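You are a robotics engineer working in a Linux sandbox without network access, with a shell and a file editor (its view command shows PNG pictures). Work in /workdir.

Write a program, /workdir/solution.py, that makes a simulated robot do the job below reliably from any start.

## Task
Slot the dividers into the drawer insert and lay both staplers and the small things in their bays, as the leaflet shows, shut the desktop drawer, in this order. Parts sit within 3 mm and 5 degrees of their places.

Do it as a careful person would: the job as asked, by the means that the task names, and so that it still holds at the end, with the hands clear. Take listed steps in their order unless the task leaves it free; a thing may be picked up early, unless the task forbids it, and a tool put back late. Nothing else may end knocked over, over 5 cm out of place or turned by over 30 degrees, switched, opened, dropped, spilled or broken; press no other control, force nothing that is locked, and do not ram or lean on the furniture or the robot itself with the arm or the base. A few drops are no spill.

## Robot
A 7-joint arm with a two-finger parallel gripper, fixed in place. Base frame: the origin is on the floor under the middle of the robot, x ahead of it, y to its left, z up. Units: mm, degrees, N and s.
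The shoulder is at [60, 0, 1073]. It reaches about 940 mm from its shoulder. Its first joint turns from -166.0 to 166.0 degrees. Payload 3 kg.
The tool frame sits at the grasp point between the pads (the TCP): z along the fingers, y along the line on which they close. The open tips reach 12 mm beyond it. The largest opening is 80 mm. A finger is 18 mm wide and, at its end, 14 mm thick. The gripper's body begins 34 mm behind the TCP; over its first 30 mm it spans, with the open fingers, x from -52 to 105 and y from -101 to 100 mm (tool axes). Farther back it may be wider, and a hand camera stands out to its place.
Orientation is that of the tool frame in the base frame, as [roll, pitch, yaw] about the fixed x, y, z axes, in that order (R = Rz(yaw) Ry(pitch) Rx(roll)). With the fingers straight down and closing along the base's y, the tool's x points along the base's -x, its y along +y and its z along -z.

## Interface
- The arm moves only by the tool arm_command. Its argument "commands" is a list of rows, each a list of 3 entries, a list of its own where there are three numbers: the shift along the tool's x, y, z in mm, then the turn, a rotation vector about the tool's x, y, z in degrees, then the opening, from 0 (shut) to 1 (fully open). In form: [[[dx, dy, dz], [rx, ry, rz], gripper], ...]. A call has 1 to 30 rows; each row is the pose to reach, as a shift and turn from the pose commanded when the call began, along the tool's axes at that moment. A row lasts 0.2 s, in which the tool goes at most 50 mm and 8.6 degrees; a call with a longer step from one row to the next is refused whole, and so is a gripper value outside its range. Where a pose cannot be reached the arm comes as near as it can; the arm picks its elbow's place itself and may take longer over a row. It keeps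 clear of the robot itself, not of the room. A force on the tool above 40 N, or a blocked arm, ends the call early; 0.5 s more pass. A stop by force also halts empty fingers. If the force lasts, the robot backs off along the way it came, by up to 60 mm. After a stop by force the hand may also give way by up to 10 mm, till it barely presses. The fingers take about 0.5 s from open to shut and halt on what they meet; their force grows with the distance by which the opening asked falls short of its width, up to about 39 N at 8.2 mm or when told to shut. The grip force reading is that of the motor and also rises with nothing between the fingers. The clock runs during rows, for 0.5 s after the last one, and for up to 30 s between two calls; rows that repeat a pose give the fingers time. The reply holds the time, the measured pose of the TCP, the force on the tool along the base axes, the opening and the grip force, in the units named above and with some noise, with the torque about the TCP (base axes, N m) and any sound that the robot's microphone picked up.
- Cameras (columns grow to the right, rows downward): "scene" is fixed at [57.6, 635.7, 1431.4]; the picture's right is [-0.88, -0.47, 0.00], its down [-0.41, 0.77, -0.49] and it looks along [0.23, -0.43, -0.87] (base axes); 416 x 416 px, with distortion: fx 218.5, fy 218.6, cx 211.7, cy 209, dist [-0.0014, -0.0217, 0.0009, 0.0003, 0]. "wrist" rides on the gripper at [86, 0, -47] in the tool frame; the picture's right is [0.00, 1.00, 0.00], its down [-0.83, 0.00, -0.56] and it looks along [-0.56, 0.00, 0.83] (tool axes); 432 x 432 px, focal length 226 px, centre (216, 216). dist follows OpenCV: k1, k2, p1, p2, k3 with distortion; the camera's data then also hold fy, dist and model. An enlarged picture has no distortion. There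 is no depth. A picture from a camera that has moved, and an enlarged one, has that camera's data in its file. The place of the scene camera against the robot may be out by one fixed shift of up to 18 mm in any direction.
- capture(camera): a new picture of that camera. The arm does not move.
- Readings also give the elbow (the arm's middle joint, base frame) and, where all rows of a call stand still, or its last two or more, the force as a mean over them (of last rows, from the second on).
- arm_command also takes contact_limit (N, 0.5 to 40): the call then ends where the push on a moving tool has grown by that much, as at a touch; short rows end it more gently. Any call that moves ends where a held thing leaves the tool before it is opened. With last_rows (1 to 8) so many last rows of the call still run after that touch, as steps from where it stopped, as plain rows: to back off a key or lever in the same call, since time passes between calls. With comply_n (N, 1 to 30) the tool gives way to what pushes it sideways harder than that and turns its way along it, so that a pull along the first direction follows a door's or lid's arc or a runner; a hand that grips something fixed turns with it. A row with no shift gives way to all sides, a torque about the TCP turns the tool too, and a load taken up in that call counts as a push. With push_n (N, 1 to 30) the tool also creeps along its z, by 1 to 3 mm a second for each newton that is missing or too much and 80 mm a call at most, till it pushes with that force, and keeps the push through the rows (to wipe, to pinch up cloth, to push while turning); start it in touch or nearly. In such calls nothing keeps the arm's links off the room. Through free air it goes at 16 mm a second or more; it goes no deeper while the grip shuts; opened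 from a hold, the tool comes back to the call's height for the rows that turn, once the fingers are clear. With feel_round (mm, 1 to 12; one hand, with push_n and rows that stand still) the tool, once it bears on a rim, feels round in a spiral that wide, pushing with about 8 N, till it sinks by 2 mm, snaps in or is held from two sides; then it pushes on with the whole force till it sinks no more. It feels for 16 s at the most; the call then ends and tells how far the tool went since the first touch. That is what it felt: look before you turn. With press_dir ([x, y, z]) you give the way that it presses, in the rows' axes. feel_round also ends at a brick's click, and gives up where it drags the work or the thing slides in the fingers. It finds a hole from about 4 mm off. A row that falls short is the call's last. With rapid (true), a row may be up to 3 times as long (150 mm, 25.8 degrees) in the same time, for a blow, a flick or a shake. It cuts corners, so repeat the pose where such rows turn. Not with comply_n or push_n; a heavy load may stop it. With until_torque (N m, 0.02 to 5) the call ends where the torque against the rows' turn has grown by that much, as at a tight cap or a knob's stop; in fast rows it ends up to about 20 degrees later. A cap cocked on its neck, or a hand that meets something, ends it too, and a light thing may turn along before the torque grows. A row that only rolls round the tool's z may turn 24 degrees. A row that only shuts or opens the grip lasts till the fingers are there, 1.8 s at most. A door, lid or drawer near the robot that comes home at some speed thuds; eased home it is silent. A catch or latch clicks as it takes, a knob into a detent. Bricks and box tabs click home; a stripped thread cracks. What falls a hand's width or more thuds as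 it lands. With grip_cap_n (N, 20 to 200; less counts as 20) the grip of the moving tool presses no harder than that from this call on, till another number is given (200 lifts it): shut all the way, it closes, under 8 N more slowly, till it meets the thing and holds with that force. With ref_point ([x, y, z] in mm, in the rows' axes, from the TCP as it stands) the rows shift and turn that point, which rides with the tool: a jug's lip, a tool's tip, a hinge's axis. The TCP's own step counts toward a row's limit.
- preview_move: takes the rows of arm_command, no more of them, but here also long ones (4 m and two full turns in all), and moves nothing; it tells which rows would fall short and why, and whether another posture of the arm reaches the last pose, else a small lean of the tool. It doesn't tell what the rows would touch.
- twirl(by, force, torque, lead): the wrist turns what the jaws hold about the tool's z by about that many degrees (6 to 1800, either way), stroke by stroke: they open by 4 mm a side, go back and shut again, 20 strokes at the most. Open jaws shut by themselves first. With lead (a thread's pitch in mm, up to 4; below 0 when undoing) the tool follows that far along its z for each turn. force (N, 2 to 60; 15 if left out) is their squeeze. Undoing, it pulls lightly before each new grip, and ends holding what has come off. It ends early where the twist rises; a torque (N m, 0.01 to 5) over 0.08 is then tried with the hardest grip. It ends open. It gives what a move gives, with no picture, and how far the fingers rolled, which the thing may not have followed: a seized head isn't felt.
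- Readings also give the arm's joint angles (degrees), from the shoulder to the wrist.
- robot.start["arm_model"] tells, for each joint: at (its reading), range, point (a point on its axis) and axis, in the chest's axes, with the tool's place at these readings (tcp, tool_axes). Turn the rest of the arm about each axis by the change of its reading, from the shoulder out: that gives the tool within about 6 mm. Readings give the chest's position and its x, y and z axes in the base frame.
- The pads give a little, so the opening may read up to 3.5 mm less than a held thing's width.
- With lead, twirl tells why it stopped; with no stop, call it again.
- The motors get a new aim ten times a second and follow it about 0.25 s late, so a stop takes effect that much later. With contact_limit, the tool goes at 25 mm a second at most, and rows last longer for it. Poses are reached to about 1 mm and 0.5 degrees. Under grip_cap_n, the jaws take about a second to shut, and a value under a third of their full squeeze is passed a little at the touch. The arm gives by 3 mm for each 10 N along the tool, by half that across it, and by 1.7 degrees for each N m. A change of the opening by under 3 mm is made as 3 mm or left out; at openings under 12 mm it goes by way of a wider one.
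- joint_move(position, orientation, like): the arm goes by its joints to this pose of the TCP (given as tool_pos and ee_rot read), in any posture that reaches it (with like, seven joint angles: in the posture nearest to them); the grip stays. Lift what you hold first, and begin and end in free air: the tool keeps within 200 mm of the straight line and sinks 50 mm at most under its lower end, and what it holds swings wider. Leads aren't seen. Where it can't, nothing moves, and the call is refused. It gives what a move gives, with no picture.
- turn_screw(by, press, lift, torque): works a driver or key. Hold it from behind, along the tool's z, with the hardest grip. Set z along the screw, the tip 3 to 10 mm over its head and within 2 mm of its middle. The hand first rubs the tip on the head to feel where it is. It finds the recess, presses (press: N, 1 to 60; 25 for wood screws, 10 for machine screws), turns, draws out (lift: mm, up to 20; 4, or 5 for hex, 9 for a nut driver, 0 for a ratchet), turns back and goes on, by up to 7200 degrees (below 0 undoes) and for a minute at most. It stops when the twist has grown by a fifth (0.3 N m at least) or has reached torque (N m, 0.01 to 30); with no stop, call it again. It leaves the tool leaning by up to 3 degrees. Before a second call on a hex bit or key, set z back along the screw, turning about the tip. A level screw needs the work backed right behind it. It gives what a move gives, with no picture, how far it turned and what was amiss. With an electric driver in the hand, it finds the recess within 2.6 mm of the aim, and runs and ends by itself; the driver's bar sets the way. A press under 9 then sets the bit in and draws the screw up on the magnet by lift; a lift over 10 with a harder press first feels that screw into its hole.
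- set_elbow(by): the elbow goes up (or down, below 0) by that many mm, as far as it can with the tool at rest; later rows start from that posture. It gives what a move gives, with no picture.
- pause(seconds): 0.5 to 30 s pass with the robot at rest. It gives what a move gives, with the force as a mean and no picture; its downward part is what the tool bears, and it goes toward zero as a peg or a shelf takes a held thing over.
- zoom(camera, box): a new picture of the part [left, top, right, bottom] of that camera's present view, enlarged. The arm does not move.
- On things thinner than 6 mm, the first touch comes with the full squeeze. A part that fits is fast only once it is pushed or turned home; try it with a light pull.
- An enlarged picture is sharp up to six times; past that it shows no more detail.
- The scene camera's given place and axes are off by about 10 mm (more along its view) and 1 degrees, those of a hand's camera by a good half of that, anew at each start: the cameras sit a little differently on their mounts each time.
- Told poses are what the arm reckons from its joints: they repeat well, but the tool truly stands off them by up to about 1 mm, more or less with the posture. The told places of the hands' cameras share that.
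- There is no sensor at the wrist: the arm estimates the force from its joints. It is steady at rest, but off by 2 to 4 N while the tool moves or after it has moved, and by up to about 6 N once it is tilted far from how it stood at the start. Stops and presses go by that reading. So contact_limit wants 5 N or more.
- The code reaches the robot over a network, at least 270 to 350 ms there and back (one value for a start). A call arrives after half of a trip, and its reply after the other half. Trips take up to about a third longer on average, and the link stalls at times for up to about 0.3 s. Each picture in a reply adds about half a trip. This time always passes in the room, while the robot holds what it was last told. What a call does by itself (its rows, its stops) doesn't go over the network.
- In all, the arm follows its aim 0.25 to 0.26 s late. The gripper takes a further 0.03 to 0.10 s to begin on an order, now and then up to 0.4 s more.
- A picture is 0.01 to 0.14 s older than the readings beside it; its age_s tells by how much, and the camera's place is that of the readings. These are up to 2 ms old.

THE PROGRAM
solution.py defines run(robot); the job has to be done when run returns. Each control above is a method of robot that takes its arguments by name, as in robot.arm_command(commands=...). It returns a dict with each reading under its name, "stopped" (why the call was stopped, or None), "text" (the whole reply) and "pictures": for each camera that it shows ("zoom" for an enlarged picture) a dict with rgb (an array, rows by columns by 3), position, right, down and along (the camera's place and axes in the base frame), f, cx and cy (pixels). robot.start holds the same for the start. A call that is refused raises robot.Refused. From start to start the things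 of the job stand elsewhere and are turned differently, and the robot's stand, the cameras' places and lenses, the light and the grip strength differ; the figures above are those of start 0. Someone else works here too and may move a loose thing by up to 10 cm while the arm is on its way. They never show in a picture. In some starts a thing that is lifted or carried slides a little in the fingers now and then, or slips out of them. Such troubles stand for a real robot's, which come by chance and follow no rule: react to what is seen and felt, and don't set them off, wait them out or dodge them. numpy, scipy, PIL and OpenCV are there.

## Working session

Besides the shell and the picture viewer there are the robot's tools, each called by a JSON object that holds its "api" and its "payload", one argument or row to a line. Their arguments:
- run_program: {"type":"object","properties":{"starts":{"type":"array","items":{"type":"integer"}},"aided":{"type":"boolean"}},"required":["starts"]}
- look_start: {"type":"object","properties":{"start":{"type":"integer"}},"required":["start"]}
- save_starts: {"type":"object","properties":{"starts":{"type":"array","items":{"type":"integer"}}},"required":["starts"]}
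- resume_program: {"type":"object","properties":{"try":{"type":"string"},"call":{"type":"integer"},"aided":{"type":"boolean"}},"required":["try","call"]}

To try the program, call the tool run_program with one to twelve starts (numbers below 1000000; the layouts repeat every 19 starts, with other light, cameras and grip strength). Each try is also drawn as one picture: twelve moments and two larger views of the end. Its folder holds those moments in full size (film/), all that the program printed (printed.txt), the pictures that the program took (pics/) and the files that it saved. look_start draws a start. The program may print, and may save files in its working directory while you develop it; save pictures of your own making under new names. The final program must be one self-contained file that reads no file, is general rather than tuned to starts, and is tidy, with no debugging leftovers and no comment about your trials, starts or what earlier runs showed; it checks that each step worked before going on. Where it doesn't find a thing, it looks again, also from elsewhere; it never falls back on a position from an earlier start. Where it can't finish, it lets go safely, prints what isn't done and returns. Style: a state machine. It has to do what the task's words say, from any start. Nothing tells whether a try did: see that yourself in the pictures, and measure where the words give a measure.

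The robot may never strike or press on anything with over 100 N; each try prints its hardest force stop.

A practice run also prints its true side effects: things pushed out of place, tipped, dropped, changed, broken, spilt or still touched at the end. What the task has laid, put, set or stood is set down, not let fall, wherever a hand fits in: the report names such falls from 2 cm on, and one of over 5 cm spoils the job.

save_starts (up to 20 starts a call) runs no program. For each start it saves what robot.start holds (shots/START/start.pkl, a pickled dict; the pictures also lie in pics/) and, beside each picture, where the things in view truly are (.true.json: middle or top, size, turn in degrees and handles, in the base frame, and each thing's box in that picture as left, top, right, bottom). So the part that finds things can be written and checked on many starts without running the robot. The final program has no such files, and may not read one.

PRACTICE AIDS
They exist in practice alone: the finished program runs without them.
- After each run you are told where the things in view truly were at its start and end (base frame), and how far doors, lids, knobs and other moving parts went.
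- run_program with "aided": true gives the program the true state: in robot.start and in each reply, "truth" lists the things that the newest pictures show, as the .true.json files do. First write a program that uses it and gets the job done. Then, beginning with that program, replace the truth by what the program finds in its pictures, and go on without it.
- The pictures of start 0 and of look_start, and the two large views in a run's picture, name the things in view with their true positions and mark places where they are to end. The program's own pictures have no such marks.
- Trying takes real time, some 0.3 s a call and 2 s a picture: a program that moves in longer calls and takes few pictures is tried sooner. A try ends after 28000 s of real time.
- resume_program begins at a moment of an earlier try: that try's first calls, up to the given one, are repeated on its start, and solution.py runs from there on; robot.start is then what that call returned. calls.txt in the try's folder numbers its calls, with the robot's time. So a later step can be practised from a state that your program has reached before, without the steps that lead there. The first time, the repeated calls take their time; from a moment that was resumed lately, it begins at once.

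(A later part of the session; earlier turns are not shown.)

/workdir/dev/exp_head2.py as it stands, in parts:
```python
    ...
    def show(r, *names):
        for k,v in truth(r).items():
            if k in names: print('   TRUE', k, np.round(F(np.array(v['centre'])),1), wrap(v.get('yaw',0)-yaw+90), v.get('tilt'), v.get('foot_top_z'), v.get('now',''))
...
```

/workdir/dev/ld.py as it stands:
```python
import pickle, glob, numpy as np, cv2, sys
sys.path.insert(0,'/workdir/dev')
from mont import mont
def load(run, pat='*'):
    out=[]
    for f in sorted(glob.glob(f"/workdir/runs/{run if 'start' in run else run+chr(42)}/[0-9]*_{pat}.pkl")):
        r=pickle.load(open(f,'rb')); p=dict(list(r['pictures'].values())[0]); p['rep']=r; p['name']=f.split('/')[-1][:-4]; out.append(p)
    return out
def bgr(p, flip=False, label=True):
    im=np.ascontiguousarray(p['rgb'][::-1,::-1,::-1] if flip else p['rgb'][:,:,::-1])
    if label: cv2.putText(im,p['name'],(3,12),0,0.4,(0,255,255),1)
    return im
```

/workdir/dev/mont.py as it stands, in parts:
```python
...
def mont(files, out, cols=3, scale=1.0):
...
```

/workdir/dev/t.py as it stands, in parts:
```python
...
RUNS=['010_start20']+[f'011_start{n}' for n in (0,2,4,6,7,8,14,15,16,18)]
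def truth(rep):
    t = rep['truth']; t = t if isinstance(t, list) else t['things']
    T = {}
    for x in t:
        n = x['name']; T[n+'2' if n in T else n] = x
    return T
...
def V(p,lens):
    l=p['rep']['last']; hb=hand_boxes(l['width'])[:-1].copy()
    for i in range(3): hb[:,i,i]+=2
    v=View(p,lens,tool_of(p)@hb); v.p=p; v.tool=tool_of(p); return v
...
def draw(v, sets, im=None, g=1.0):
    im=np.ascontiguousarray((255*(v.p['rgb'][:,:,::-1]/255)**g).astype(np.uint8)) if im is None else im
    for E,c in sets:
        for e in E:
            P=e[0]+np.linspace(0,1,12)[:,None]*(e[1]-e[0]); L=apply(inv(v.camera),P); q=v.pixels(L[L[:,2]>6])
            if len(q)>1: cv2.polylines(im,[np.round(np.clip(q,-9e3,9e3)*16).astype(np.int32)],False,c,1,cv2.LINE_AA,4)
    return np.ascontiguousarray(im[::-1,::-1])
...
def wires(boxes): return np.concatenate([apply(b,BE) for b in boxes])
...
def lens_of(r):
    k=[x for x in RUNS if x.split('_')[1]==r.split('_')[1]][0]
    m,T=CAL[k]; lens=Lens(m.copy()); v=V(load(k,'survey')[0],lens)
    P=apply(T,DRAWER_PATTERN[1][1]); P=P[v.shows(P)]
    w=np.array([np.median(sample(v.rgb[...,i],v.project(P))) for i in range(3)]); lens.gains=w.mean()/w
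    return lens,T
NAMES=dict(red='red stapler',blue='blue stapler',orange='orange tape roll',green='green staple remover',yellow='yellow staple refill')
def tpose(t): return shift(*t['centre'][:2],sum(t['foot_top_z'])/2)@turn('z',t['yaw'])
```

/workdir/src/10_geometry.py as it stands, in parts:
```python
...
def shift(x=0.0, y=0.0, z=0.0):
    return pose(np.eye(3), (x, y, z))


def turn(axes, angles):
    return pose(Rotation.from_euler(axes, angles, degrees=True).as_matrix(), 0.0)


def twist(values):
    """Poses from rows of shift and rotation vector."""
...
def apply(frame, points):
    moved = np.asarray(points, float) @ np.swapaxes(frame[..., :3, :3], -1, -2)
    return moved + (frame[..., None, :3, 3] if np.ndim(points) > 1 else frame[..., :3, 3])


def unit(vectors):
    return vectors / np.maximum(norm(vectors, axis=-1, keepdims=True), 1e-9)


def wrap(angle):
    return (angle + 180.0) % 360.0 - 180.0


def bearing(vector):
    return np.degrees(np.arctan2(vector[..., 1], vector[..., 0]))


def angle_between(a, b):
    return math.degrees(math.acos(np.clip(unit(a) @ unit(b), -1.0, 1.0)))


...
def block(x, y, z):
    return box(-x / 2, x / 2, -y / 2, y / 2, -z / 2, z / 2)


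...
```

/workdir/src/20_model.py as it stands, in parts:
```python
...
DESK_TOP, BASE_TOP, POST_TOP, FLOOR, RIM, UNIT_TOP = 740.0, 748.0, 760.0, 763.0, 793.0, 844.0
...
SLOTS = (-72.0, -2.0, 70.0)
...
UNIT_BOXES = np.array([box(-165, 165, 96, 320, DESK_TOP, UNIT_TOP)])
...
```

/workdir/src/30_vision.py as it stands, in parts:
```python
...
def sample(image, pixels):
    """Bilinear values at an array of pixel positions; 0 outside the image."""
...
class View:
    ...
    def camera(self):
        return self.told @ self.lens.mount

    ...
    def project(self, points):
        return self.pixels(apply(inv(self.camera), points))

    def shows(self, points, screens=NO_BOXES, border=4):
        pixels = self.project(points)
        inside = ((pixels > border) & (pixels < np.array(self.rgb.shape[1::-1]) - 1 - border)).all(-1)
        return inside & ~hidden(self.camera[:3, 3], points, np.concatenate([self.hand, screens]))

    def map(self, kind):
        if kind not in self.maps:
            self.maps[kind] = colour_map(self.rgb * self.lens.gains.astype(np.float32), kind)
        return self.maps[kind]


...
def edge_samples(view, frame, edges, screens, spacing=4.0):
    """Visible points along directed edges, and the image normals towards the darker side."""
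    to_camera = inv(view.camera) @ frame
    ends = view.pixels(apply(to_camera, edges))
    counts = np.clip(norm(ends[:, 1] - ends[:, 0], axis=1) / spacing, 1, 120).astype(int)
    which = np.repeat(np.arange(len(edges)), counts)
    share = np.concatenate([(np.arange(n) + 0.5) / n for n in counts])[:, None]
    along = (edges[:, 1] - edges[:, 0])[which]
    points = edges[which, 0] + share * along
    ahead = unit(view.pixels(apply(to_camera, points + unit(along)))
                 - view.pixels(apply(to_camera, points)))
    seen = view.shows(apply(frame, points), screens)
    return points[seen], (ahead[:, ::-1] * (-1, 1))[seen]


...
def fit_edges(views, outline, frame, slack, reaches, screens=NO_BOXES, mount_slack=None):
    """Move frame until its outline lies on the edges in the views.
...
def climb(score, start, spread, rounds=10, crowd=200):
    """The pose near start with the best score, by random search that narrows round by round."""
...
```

View /workdir/tmp/m.png

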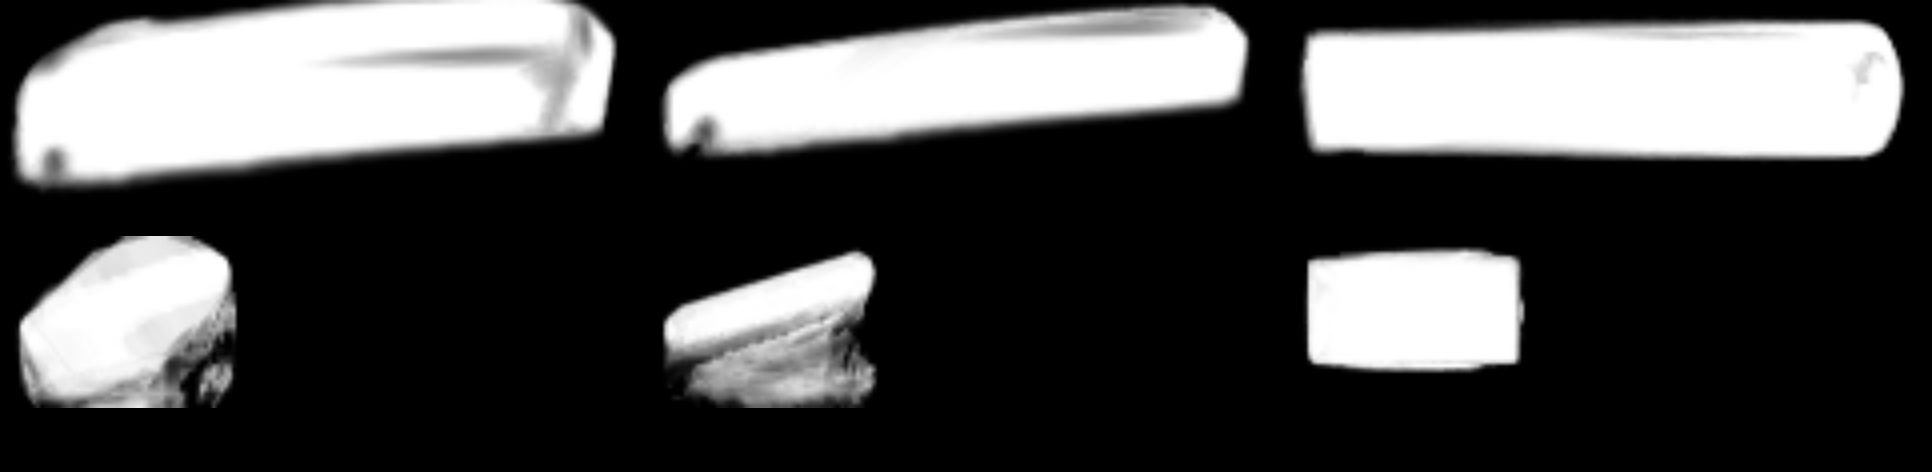

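```bash
cd /workdir; cat >> src/20_model.py <<'E'
def solid(points):
    """Mesh of a convex body: for each edge its two ends and the normals to its left and right."""
    hull = ConvexHull(points)
    sides = {}
    for corners, normal in zip(hull.simplices, hull.equations[:, :3]):
        a, b, c = points[corners]
        order = corners if np.cross(b - a, c - a) @ normal > 0 else corners[::-1]
        sides.update({(i, j): normal for i, j in zip(order, np.roll(order, -1))})
    return np.array([(points[i], points[j], normal, sides[j, i]) for (i, j), normal in sides.items()
                     if i < j and normal @ sides[j, i] < 0.99999])


def patch(corners):
    """Mesh of a flat patch of another colour; its corners run clockwise as seen from outside."""
    corners = np.array(corners, float)
    normal = unit(np.cross(corners[2] - corners[1], corners[1] - corners[0]))
    return np.array([(a, b, normal, np.zeros(3)) for a, b in zip(corners, np.roll(corners, -1, 0))])


def circle(radius, z, count):
    angles = np.arange(count) * 2 * math.pi / count
    return np.c_[radius * np.cos(angles), radius * np.sin(angles), np.full(count, z)]


def shell(sections, profile):
    """Points of a cover from cross-sections (y, half width, bottom, top) of one profile."""
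    return np.array([(side * across * half, y, low + up * (high - low))
                     for y, half, low, high in sections for across, up in profile for side in (-1, 1)])


def prism(half, outline):
    return np.array([(side * half, y, z) for y, z in outline for side in (-1, 1)], float)


E
cat >> src/30_vision.py <<'E'
def edge_sides(mesh, eye):
    """1 or -1 for the edges with the body's colour on their left or right only, else 0."""
    left, right = (eye @ mesh[:, k].T > (mesh[:, 0] * mesh[:, k]).sum(1) for k in (2, 3))
    return left.astype(int) - right


def silhouette(mesh, view, frame):
    sides = edge_sides(mesh, apply(inv(frame), view.camera[:3, 3]))
    return np.concatenate([mesh[sides > 0, :2], mesh[sides < 0, 1::-1]])


def covered(view, boxes, grow=0):
    """Mask of the pixels in which the boxes show."""
    mask = np.zeros(view.rgb.shape[:2], np.uint8)
    grid = np.array(list(itertools.product(np.linspace(-1, 1, 5), repeat=3)))
    for local in apply(inv(view.camera) @ boxes, grid):
        pixels = view.pixels(local[local[:, 2] > 10]).round().astype(np.int32)
        if len(pixels):
            cv2.fillConvexPoly(mask, cv2.convexHull(pixels), 1)
    return cv2.dilate(mask, np.ones((2 * grow + 1,) * 2)) > 0


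def enclosed(mesh, view, sums, frames, samples=10):
    """For each pose the sum of an image, given as running row sums, inside the mesh's outline."""
    to_camera = inv(view.camera) @ frames
    sides = edge_sides(mesh, inv(to_camera)[:, :3, 3])
    trial, edge = np.nonzero(sides)
    ends = view.pixels(apply(to_camera[trial], mesh[edge, :2]))
    run = ends[:, 1] - ends[:, 0]
    spots = ends[:, :1] + run[:, None] * ((np.arange(samples) + 0.5) / samples)[:, None]
    spots[..., 0] = np.clip(spots[..., 0] - 0.5, 0, sums.shape[1] - 1.01)
    return np.bincount(trial, -sides[trial, edge] * run[:, 1] * sample(sums, spots).mean(1), len(frames))


E
cat > /tmp/a.py <<'E'
exec(open('/workdir/dev/t.py').read())
D={}
for r in RUNS:
    lens,T=lens_of(r)
    for p in load(r,'th_*')+load(r,'cal')[:1]+load(r,'pre_*')[4:]:
        v=V(p,lens); tr=truth(p['rep'])
        for c,n in NAMES.items():
            if n not in tr or tr[n]['tilt']>0 or tr[n]['foot_top_z'][0]>750: continue
            s=np.array(tr[n]['size'])/2+4
            P=tpose(tr[n]); oth=np.array([tpose(tr[m])@block(*tr[m]['size']) for m in NAMES.values() if m in tr and m!=n]+list(T@UNIT_BOXES))
            if not v.shows(apply(P,CUBE*(s-6)*(1,1,.3)+(0,0,8) if 'stapler' in n else CUBE*(s-4)),oth).all(): continue
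            k='stapler' if 'stapler' in n else c
            v2=V(p,lens); v2.rgb=None; v2.p=None
            D.setdefault(k,[]).append((v2,np.cumsum(2*v.map(c)-1,1)*(apply(inv(v.camera),P[:3,3])[2]/v.focal)**2,P))
def st(q): return solid(shell(q[:28].reshape(7,4),[(1,0),(1,q[28]/20),(q[29]/15,q[30]/20),(q[31]/15,q[32]/20),(0.2,1)]))
def gr(q): return solid(prism(q[0],q[1:].reshape(-1,2)))
def ye(q): return np.concatenate([solid(CUBE*q[:3]),patch([(-q[0],q[3],q[2]),(-q[0],q[1],q[2]),(q[0],q[1],q[2]),(q[0],q[3],q[2])])])
def ye2(q): return ye(q)*(-1,-1,1)
def og(q): return np.concatenate([solid(np.vstack([circle(q[0],z,24) for z in(-q[1],q[1])])),patch(circle(q[2],q[1],16)[::-1])])
for k,f,q in (('stapler',st,[-74.5,14,-6,5, -69,14.5,-5.5,11, -30,15,-3,19, 20,16,1.5,24.5, 56,16.7,5,25.5, 66,16,6,23, 71.5,8,7,17, 7,13.5,13.6,9.3,18]),
   ('green',gr,[13.5,-26,-17.5,-26,0,23,17.5,26,11,26,-17.5]),('yellow',ye,[18,31,11,8]),('yellow',ye2,[18,31,11,8]),('orange',og,[24,9.5,14])):
    q=np.array(q,float); S=D[k][::1 if len(D[k])<100 else 2]
    def sc(q):
        m=f(q); return np.mean([enclosed(m,v,s,P[None],16)[0] for v,s,P in S])
    b=sc(q); b0=b
    for step in (2,1,1,.5,.5,.25):
        for i in range(len(q)):
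            for d in (step,-step):
                t=q.copy(); t[i]+=d; x=sc(t)
                if x>b+0.02: b,q=x,t; break
    print(k,len(S),b0,b,q)
E
time python3 /tmp/a.py
```

```text
stapler 79 4500.906317784076 5232.599040620585 [-77.    16.    -4.     7.   -72.5   15.    -2.25  13.   -33.    15.     0.    21.    18.    16.     3.5   26.5   58.    16.7    7.    27.5   67.75  16.75   9.5   23.25  72.5    7.5   10.25  22.25
   5.    13.5   13.6    9.05  18.  ]
green 27 1526.6028383749829 1566.5584285477646 [ 13.25 -25.75 -16.   -26.5    0.75  24.75  16.75  24.    11.    26.25 -15.5 ]
yellow 31 41.25051339696459 290.03020037509606 [16.5  25.75 13.   13.25]
yellow 31 1431.3039620904406 1444.1087063429602 [18.   30.75 10.5   8.  ]
orange 35 1072.1554479441656 1115.9720559473749 [23.5 10.  15. ]
real	0m7.835s
user	0m7.730s
sys	0m0.300s
```

```bash
cd /workdir; cat > /tmp/a.py <<'E'
exec(open('/workdir/dev/t.py').read())
ims=[]
r='011_start18'
for tag in ('lift','over','hover'):
    P=load(r,tag+'_*')
    ims+=[cv2.resize(bgr(P[i],True),(320,320),interpolation=cv2.INTER_AREA) for i in (1,3,5,6,7,8)]
mont(ims,'tmp/m.png',6,1)
E
python3 /tmp/a.py
```

```text
(no output)
```

View /workdir/tmp/m.png

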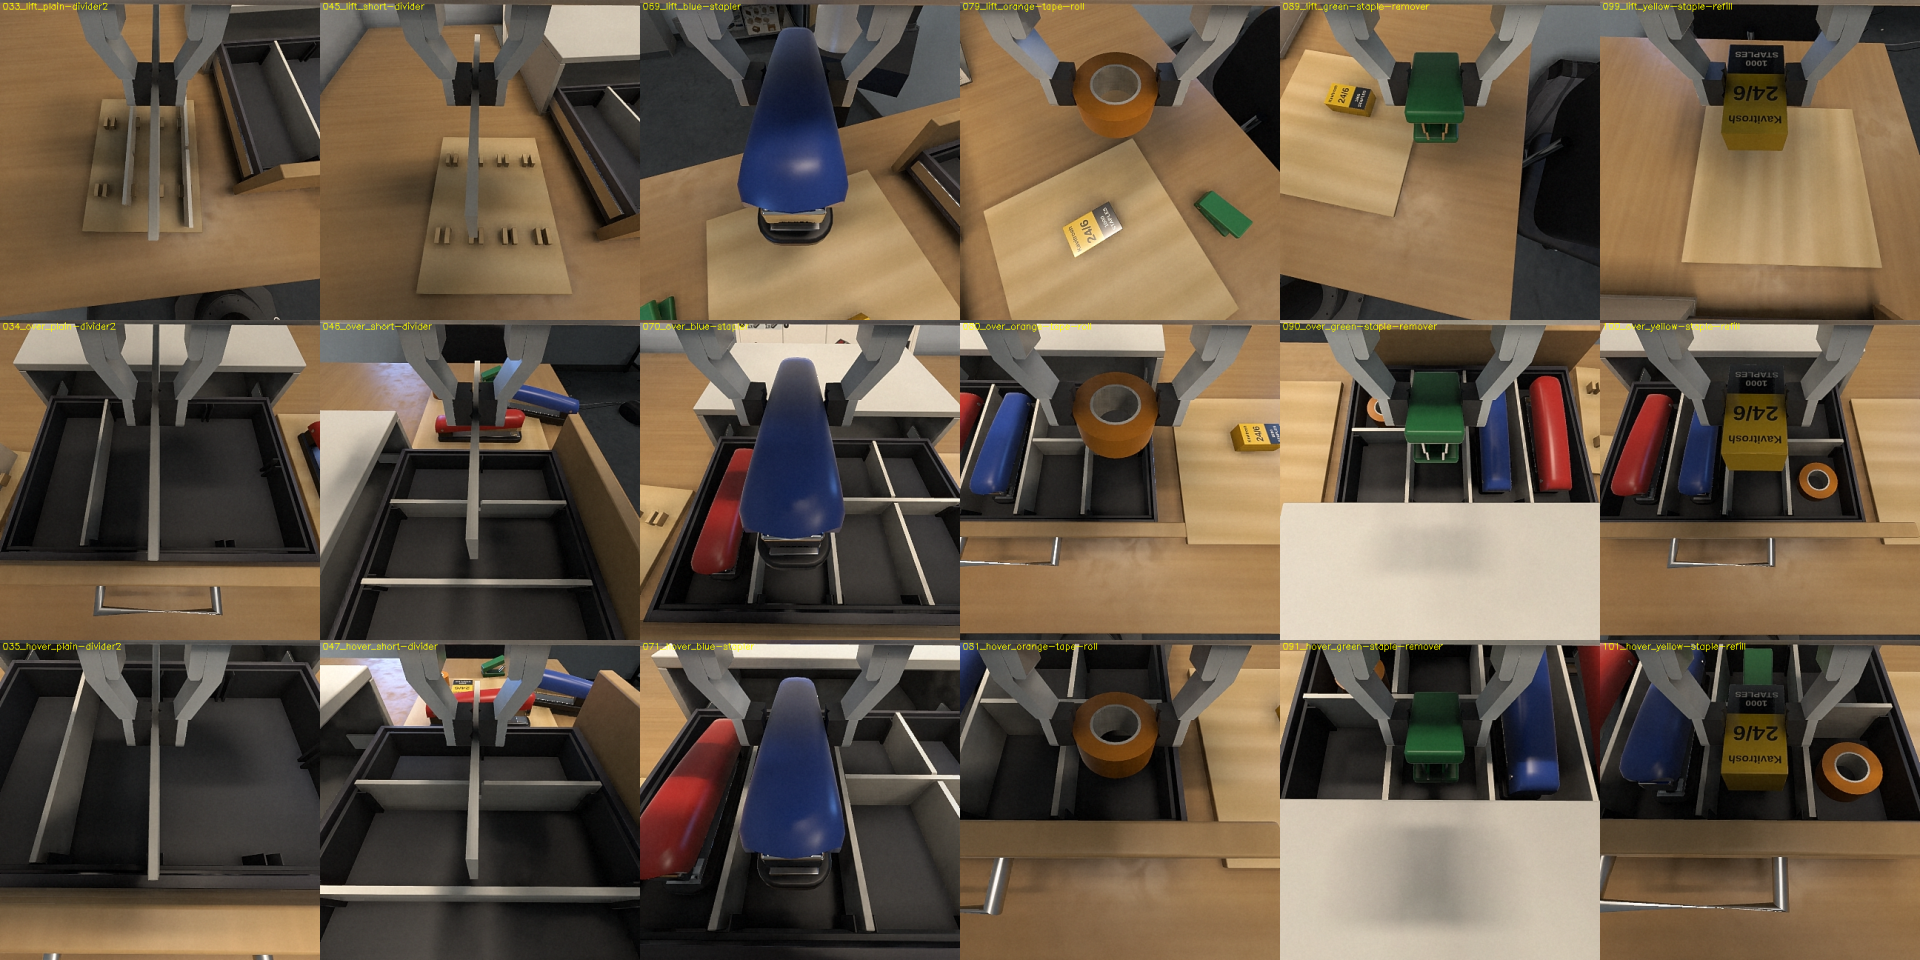

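```bash
cd /workdir; cat >> src/20_model.py <<'E'
@dataclass(eq=False)
class Part:
    """A thing to fit: x across, y along, z up from its middle. place is in the insert's frame."""
    name: str
    kind: str
    colour: str
    size: tuple
    mesh: np.ndarray
    place: np.ndarray
    twins: tuple = (np.eye(4),)
    pose: np.ndarray = None

    @property
    def box(self):
        return block(*self.size)


def make_parts():
    """The parts in the order of the leaflet's steps, each with the place that it shows."""
    def divider(name, length, place, twins):
        size = (4, length, 36)
        return Part(name, "divider", "cream", size, solid(CUBE * size / 2), shift(z=FLOOR + 18) @ place, twins)

    def thing(name, kind, size, mesh, place, twins=(np.eye(4),)):
        return Part(name, kind, name.split()[0], size, mesh, shift(z=FLOOR + size[2] / 2) @ place, twins)

    cover = solid(shell(
        [(-76.5, 15, -4, 7), (-72.5, 15, -3, 13), (-33, 15.3, -0.3, 21), (18, 16, 3.5, 26.5),
         (58, 16.7, 7, 27.5), (67.7, 16.5, 9, 23.3), (72.5, 7.5, 10, 22)],
        [(1, 0), (1, 0.25), (0.9, 0.68), (0.6, 0.9), (0.2, 1)]))
    roll = np.concatenate([solid(np.vstack([circle(23.7, -9.7, 24), circle(23.7, 9.7, 24)])),
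                           patch(circle(15, 9.7, 16)[::-1]), patch(circle(15, -9.7, 16))])
    wedge = solid(prism(13.3, [(-26, -16), (-26.5, 0.7), (24.7, 16.7), (26.3, -16)]))
    carton = np.concatenate([solid(CUBE * (18, 30.8, 10.7)), patch(
        [(-18, -30.8, 10.7), (-18, -8, 10.7), (18, -8, 10.7), (18, -30.8, 10.7)])])
    either_end = (np.eye(4), turn("z", 180))
    any_way = either_end + (turn("x", 180), turn("y", 180))
    all_round = tuple(turn("xz", (flip, spin)) for flip in (0, 180) for spin in range(0, 360, 15))
    return [
        divider("first plain divider", 185, shift(SLOTS[0]), any_way),
        divider("second plain divider", 185, shift(SLOTS[1]), any_way),
        divider("notched divider", 185, shift(SLOTS[2]), either_end),
        divider("short divider", 142, shift(71.5) @ turn("z", -90), (np.eye(4),)),
        thing("red stapler", "stapler", (36, 152, 51), cover, shift(-108.5) @ turn("z", 180)),
        thing("blue stapler", "stapler", (36, 152, 51), cover, shift(-37) @ turn("z", 180)),
        thing("orange tape roll", "tape", (48, 48, 19), roll, shift(107.5, -47.5), all_round),
        thing("green staple remover", "remover", (28, 54, 35), wedge, shift(34, 47.5)),
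        thing("yellow staple refill", "refill", (36, 62, 22), carton, shift(34, -47.5))]


E
cat >> src/30_vision.py <<'E'
def blobs(view, part, screens):
    """Places at desk height where patches of the part's colour show, the largest first."""
    mask = (view.map(part.colour) > 0.5) & ~covered(view, np.concatenate([view.hand, screens]), 1)
    _, _, stats, centres = cv2.connectedComponentsWithStats(mask.astype(np.uint8))
    rays = np.c_[(centres - view.centre) / view.focal, np.ones(len(centres))] @ view.camera[:3, :3].T
    depths = (DESK_TOP + 30 - view.camera[2, 3]) / np.minimum(rays[:, 2], -0.05)
    areas = stats[:, cv2.CC_STAT_AREA] * (depths / view.focal) ** 2
    least = 0.08 * part.size[1] * max(part.size[0], part.size[2])
    return [view.camera[:3, 3] + depths[i] * rays[i] for i in np.argsort(-areas) if i and areas[i] > least]


def lowest(part, frames):
    corners = part.mesh[:, 0] if part.kind in ("tape", "remover") else CUBE * part.size / 2
    return apply(frames, corners)[..., 2].min(-1)


class Match:
    """Scores poses of a part: its colour inside the outline counts for, any other against."""

    def __init__(self, part, views, near, screens):
        self.part, self.views, self.sums, self.areas = part, views, [], []
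        for view in views:
            weight = (apply(inv(view.camera), near)[2] / view.focal) ** 2 / len(views)
            weight = weight * ~covered(view, np.concatenate([view.hand, screens]))
            self.sums.append(np.cumsum(weight * (2 * view.map(part.colour) - 1), axis=1))
            self.areas.append(np.cumsum(weight, axis=1))

    def total(self, images, frames):
        return sum(enclosed(self.part.mesh, view, sums, frames) for view, sums in zip(self.views, images))

    def __call__(self, frames):
        sunk = np.maximum(DESK_TOP - 1 - lowest(self.part, frames), 0)
        return self.total(self.sums, frames) - 0.3 * self.part.size[1] * sunk

    def share(self, frame):
        """How much of the visible outline is filled with the part's colour."""
        return 0.5 + 0.5 * self.total(self.sums, frame[None])[0] / (self.total(self.areas, frame[None])[0] + 50)

    def search(self, near):
        """The best pose round near, trying each way in which the part can lie."""
        lies = {"divider": [(0, 0), (0, 55), (0, 90)], "tape": [(0, 0), (0, 60)]}.get(
            self.part.kind, [(0, 0), (0, 90), (0, -90), (0, 180)])
        found = []
        for lie in lies:
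            starts = np.array([shift(*near) @ turn("xyz", (*lie, yaw)) for yaw in range(0, 360, 20)])
            offsets = twist([(*step, 0, 0, 0) for step in itertools.product((-12, 0, 12), repeat=3)])
            trials = offsets @ starts[:, None]
            scores = self(trials.reshape(-1, 4, 4)).reshape(len(starts), -1)
            first = scores.max(1).argmax()
            for k in (first, (first + 9) % 18):
                frame, _ = climb(self, trials[k, scores[k].argmax()], (6, 8, 6, 5, 8, 10), 8, 120)
                frame, score = climb(self, frame, (2, 2, 2, 3, 6, 3), 8, 120)
                found.append((score * (1 + 0.03 * frame[2, 2]), frame))
        return max(found, key=lambda pair: pair[0])[1]


def crossing(views, part, near, screens):
    """Where the lines of sight to the part's colour meet, or None if no view shows it."""
    matrix, vector, seen = 0.002 * np.eye(3), 0.002 * near, False
    for view in views:
        spots = [spot for spot in blobs(view, part, screens) if norm(spot - near) < 130]
        if spots:
            ray = unit(spots[0] - view.camera[:3, 3])
            across = np.eye(3) - np.outer(ray, ray)
            matrix, vector, seen = matrix + across, vector + across @ spots[0], True
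    return np.linalg.solve(matrix, vector) if seen else None


def part_outline(part):
    """A thing shows by its colour; of a divider the faces that look up are the lightest."""
    def outline(view, frame):
        if part.kind != "divider":
            return {part.colour: silhouette(part.mesh, view, frame)}
        lit = part.mesh.copy()
        lit[:, 2:] *= (lit[:, 2:] @ frame[2, :3] > 0.4)[..., None]
        return {"pale": silhouette(lit, view, frame)}
    return outline


E
python3 - <<'E'
s=open('/workdir/src/30_vision.py').read()
s=s.replace("share = np.concatenate([(np.arange(n) + 0.5) / n for n in counts])[:, None]","share = np.array([(k + 0.5) / n for n in counts for k in range(n)])[:, None]")
open('/workdir/src/30_vision.py','w').write(s)
E
cat > /tmp/a.py <<'E'
exec(open('/workdir/dev/t.py').read())
parts=make_parts(); ims=[]
def err(F,t): return np.r_[F[:3,3]-t['centre'],wrap(bearing(F[:3,0])-t['yaw']),angle_between(F[:3,2],UP)-t['tilt']].round(1)
for part in parts[4:]:
  for r in RUNS:
    lens,T=lens_of(r); t0=time.time()
    vs=[V(p,lens) for p in load(r,'th_'+part.colour)][:2]; t=truth(vs[0].p['rep'])[part.name]
    scr=T@UNIT_BOXES[:0]
    near=crossing(vs,part,np.array(t['centre'])+(10,10,0),scr)
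    M=Match(part,vs,near,scr); F=M.search(near)
    f=fit_edges(vs,part_outline(part),F,(3,3,3,3,3,3),(3,2,1.5))
    print(part.colour,r[9:],t['tilt'],err(F,t),err(f.pose,t),round(M.share(f.pose),2),round(f.support,2),round(time.time()-t0,1))
    if r in('011_start0','011_start15'): ims+=[cv2.resize(draw(v,[(apply(f.pose,silhouette(part.mesh,v,f.pose)),(255,255,255))]),(330,330),interpolation=cv2.INTER_AREA) for v in vs]
mont(ims,'tmp/m.png',5,1)
E
python3 /tmp/a.py
```

```text
red 20 0 [0.4 0.3 0.3 0.7 3.9] [0.5 0.1 0.9 0.2 2.3] 0.95 0.7 0.5
red 0 0 [0.4 0.3 1.  0.2 2.8] [ 0.6  0.3  1.3 -0.   1.6] 0.96 0.75 0.5
red 2 0 [0.2 0.3 0.7 0.4 1. ] [0.1 0.9 0.8 0.1 2.7] 0.96 0.87 0.5
red 4 0 [-0.3 -1.1  0.3  0.7  5.6] [-0.2 -1.3  0.7  0.3  3.9] 0.95 0.78 0.6
red 6 0 [-0.1  0.2  0.1  0.3  1.3] [-0.4  0.3  0.7 -0.2  2. ] 0.95 0.65 0.6
red 7 0 [-0.9 -0.6  0.2  0.8  3.7] [-0.9 -1.   0.4  0.4  3.1] 0.95 0.7 0.6
red 8 0 [-0.7  0.2  0.4  0.6  1. ] [-0.6 -0.1  0.8  0.2  0.6] 0.95 0.65 0.6
red 14 0 [0.7 0.  0.5 0.3 4.3] [0.6 0.  0.6 0.4 3.3] 0.94 0.81 0.5
red 15 0 [ 0.2 -0.3  0.5  0.4  4.7] [ 0.3 -0.2  0.7  0.1  3.5] 0.96 0.81 0.5
red 16 0 [-0.3 -0.9  0.2  0.6  1.5] [-0.  -1.5  0.8  0.2  1.3] 0.94 0.65 0.5
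red 18 0 [ 0.  -0.6  0.4  0.5  4. ] [ 0.1 -0.8  0.5  0.1  2.9] 0.95 0.7 0.5
blue 20 0 [0.3 0.5 0.2 0.4 3.1] [0.2 0.5 0.4 0.4 2. ] 0.97 0.74 0.5
blue 0 0 [ 2.3  1.4  0.8 -0.4  2.9] [ 2.4  1.8  1.1 -0.5  1.9] 0.97 0.78 0.5
blue 2 0 [0.3 0.3 0.9 0.2 1.2] [0.2 0.7 1.  0.  1.3] 0.98 0.89 0.5
blue 4 0 [ 0.9 -1.   0.3  0.5  5.2] [ 0.9 -0.9  0.3  0.3  3.9] 0.97 0.74 0.5
blue 6 0 [-0.5  0.   0.5 -0.   0.8] [-1.   0.3  0.8 -0.2  3.6] 0.97 0.81 0.5
blue 7 0 [-0.4  0.2  1.   1.4 10.5] [-0.5  0.3  1.3  1.4 10.5] 0.97 0.81 0.5
blue 8 0 [-1.   0.2  0.4  0.4  0.8] [-0.8  0.1  0.2  0.5  0.6] 0.96 0.81 0.5
blue 14 0 [ 0.7 -0.5  0.3 -0.2  4.7] [ 0.9 -0.2  0.6 -0.4  3.9] 0.97 0.71 0.5
blue 15 14 [-0.4  0.9  1.1 -1.1 -6.5] [-0.3  0.5  1.6 -1.4 -7.5] 0.97 0.93 0.5
blue 16 0 [-0.2 -1.3  0.4  0.4  3. ] [-0.6 -1.   0.6  0.3  0.6] 0.98 0.87 0.5
blue 18 0 [ 0.9 -0.2  0.2  0.   2.9] [ 0.9 -0.1  0.6  0.   2.6] 0.98 0.7 0.6
orange 20 0 [  -0.2    0.2    0.9 -115.7    0.8] [  -0.2    0.2    1.1 -116.     0.6] 0.97 1.0 0.6
orange 0 0 [  0.4   0.6   1.5 -72.5   0.9] [  0.4   0.6   1.6 -72.3   0.8] 0.96 1.0 0.6
orange 2 0 [ -0.1  -0.1   1.  116.2   0.7] [ -0.1  -0.    1.1 115.9   0.6] 0.97 1.0 0.6
orange 4 11 [-0.4 -0.1  0.4 25.6  0.4] [-0.5 -0.2  0.4 25.4  0.2] 0.94 1.0 0.5
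orange 6 0 [ -0.2   0.2   0.9 -93.3   0.3] [ -0.3   0.2   1.  -93.2   0.4] 0.97 1.0 0.6
orange 7 15 [-0.7 -1.2  0.6 69.3 -0.2] [-0.7 -1.2  0.7 68.9 -0.3] 0.93 1.0 0.6
orange 8 0 [-0.8 -0.7  1.1 -5.1  0.6] [-0.8 -0.7  1.1 -5.3  0.6] 0.97 1.0 0.6
orange 14 0 [   0.6   -0.9    0.9 -149.     0.4] [   0.6   -0.9    0.9 -148.9    0.2] 0.94 1.0 0.5
orange 15 0 [  -0.3    0.1    1.2 -137.6    1. ] [  -0.2    0.1    1.2 -137.7    0.9] 0.96 1.0 0.5
orange 16 0 [  0.1  -1.    0.6 178.    0.4] [  0.1  -1.    0.6 178.3   0.4] 0.96 1.0 0.5
orange 18 0 [-0.3 -0.1  1.4 46.3  1. ] [-0.3 -0.2  1.4 46.4  0.8] 0.96 1.0 0.6
green 20 0 [-0.2  0.3  0.6 -0.2  1.2] [-0.3  0.2  0.5 -0.3  1.2] 0.94 0.96 0.2
green 0 11 [ 0.9  1.3  1.1  0.4 -1. ] [ 0.9  1.4  1.   0.1 -1.2] 0.94 0.95 0.2
green 2 0 [ 0.1 -0.   0.7  0.5  0.8] [0.1 0.  0.7 0.3 0.6] 0.94 0.97 0.2
green 4 0 [-0.6 -0.1  1.1  0.5  0.1] [-0.7 -0.1  1.1  0.4  0.4] 0.93 0.97 0.2
green 6 13 [-0.5  0.2  0.3 -0.4  0.6] [-0.5  0.2  0.1 -0.3  0.3] 0.94 0.94 0.2
green 7 13 [-1.1 -0.6 -0.2 -0.5 -2.3] [-1.2 -0.6 -0.  -0.8 -2.4] 0.96 0.92 0.2
green 8 0 [ 0.1  0.2  0.4 -0.8  1.3] [ 0.   0.2  0.3 -0.5  1. ] 0.93 0.91 0.2
green 14 0 [ 0.2 -0.1  0.9  0.3  0.8] [ 0.2 -0.1  0.6  0.2  1.2] 0.91 0.96 0.2
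green 15 0 [-0.1  0.1  0.6  0.4  0.4] [-0.1  0.1  0.5  0.2  0.4] 0.93 0.93 0.2
green 16 11 [-0.8 -0.6  0.3  0.1  1. ] [-0.7 -0.6  0.2 -0.   0.7] 0.95 0.95 0.2
green 18 0 [ 0.  -0.2  0.9  0.1  1.7] [-0.  -0.3  0.7  0.3  1.3] 0.96 0.98 0.2
yellow 20 0 [-0.2 -0.4  0.8 -0.1  4.5] [-0.3 -0.2  0.5 -0.2  1.2] 0.9 0.65 0.3
yellow 0 11 [ 1.4 -0.2 -0.  -0.6 -5.6] [ 0.5  0.8  0.2 -0.1 -1.4] 0.94 0.6 0.3
yellow 2 0 [-0.1 -0.1 -0.2 -0.2  5.1] [ 0.1 -0.1  0.3 -0.3  1.4] 0.89 0.65 0.3
yellow 4 0 [-0.4 -0.3  0.5 -0.3  1.2] [-0.1 -0.5 -0.4 -0.   0.2] 0.9 0.69 0.3
yellow 6 0 [ 0.1 -0.   0.8 -0.2  3. ] [ 0.1 -0.1  0.7 -0.   1.2] 0.9 0.65 0.3
yellow 7 16 [  -8.9   28.6  -19.2 -176.    -7.6] [  -6.9   26.4  -11.2 -179.8   -7.9] 0.32 0.23 0.3
yellow 8 0 [-0.1 -0.8  0.7 -0.7  2.4] [-0.1 -0.8  0.6 -0.1  2.5] 0.91 0.64 0.3
yellow 14 0 [-0.1  0.2  0.9 -0.5  2.5] [ 0.2 -0.5  0.1  0.5  0.2] 0.91 0.7 0.3
yellow 15 0 [-0.4  0.3  0.5 -0.3  1. ] [-0.4  0.2  0.7 -0.6  1. ] 0.91 0.75 0.3
yellow 16 15 [-0.1 -0.9 -0.7  1.3 -1.8] [-0.4 -1.3  0.1  0.4 -0.3] 0.67 0.64 0.3
yellow 18 0 [ 0.2 -0.   0.5  0.1  0.3] [ 0.2 -0.2  0.8 -0.4  1. ] 0.89 0.7 0.3
```

View /workdir/tmp/m.png

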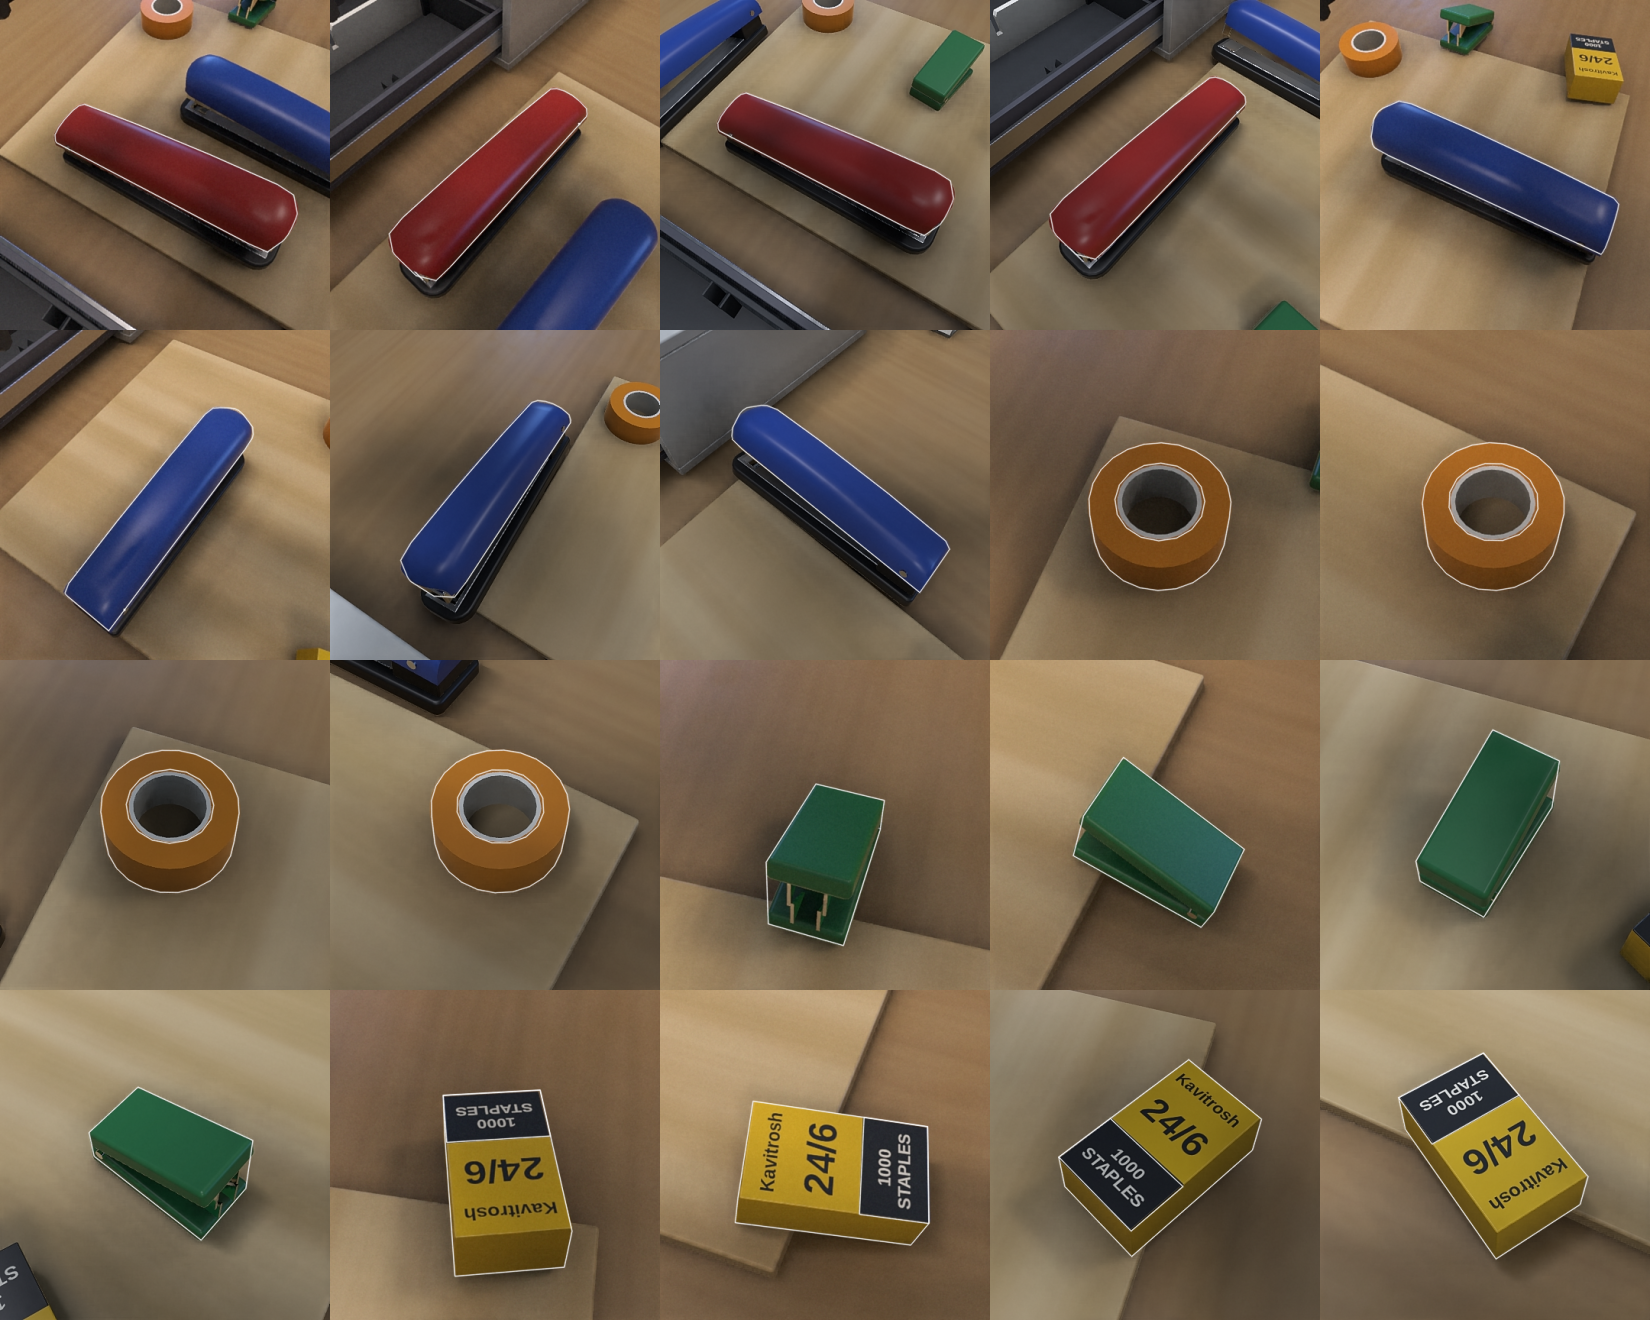

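```bash
cd /workdir; cat > /tmp/a.py <<'E'
exec(open('/workdir/dev/t.py').read())
ims=[];m=[]
for r,c in (('011_start7','yellow'),('011_start16','yellow'),('011_start7','blue')):
    lens,T=lens_of(r)
    for p in load(r,'th_'+c):
        v=V(p,lens); t=truth(p['rep'])[NAMES[c]]
        ims.append(cv2.resize(draw(v,[(wires([tpose(t)@box(-18,18,-76,76,-25.5,-18)]),(255,255,255))] if c=='blue' else []),(320,320),interpolation=cv2.INTER_AREA)); m.append(cv2.resize(cv2.cvtColor((v.map(c)[::-1,::-1]*255).astype(np.uint8),cv2.COLOR_GRAY2BGR),(320,320)))
        q=v.project(np.array(t['centre'])+(0,0,11)).astype(int); print(np.median((v.rgb*lens.gains)[q[1]-25:q[1]+25,q[0]-25:q[0]+25].reshape(-1,3),0))
mont(ims+m,'tmp/m.png',6,1)
E
python3 /tmp/a.py
```

```text
[173.62 152.94 108.16]
[172.2  143.49  47.02]
[148.27 128.47  72.5 ]
[180.96 163.52 124.61]
[ 39.76  57.79 117.4 ]
[ 40.33  58.04 118.06]
```

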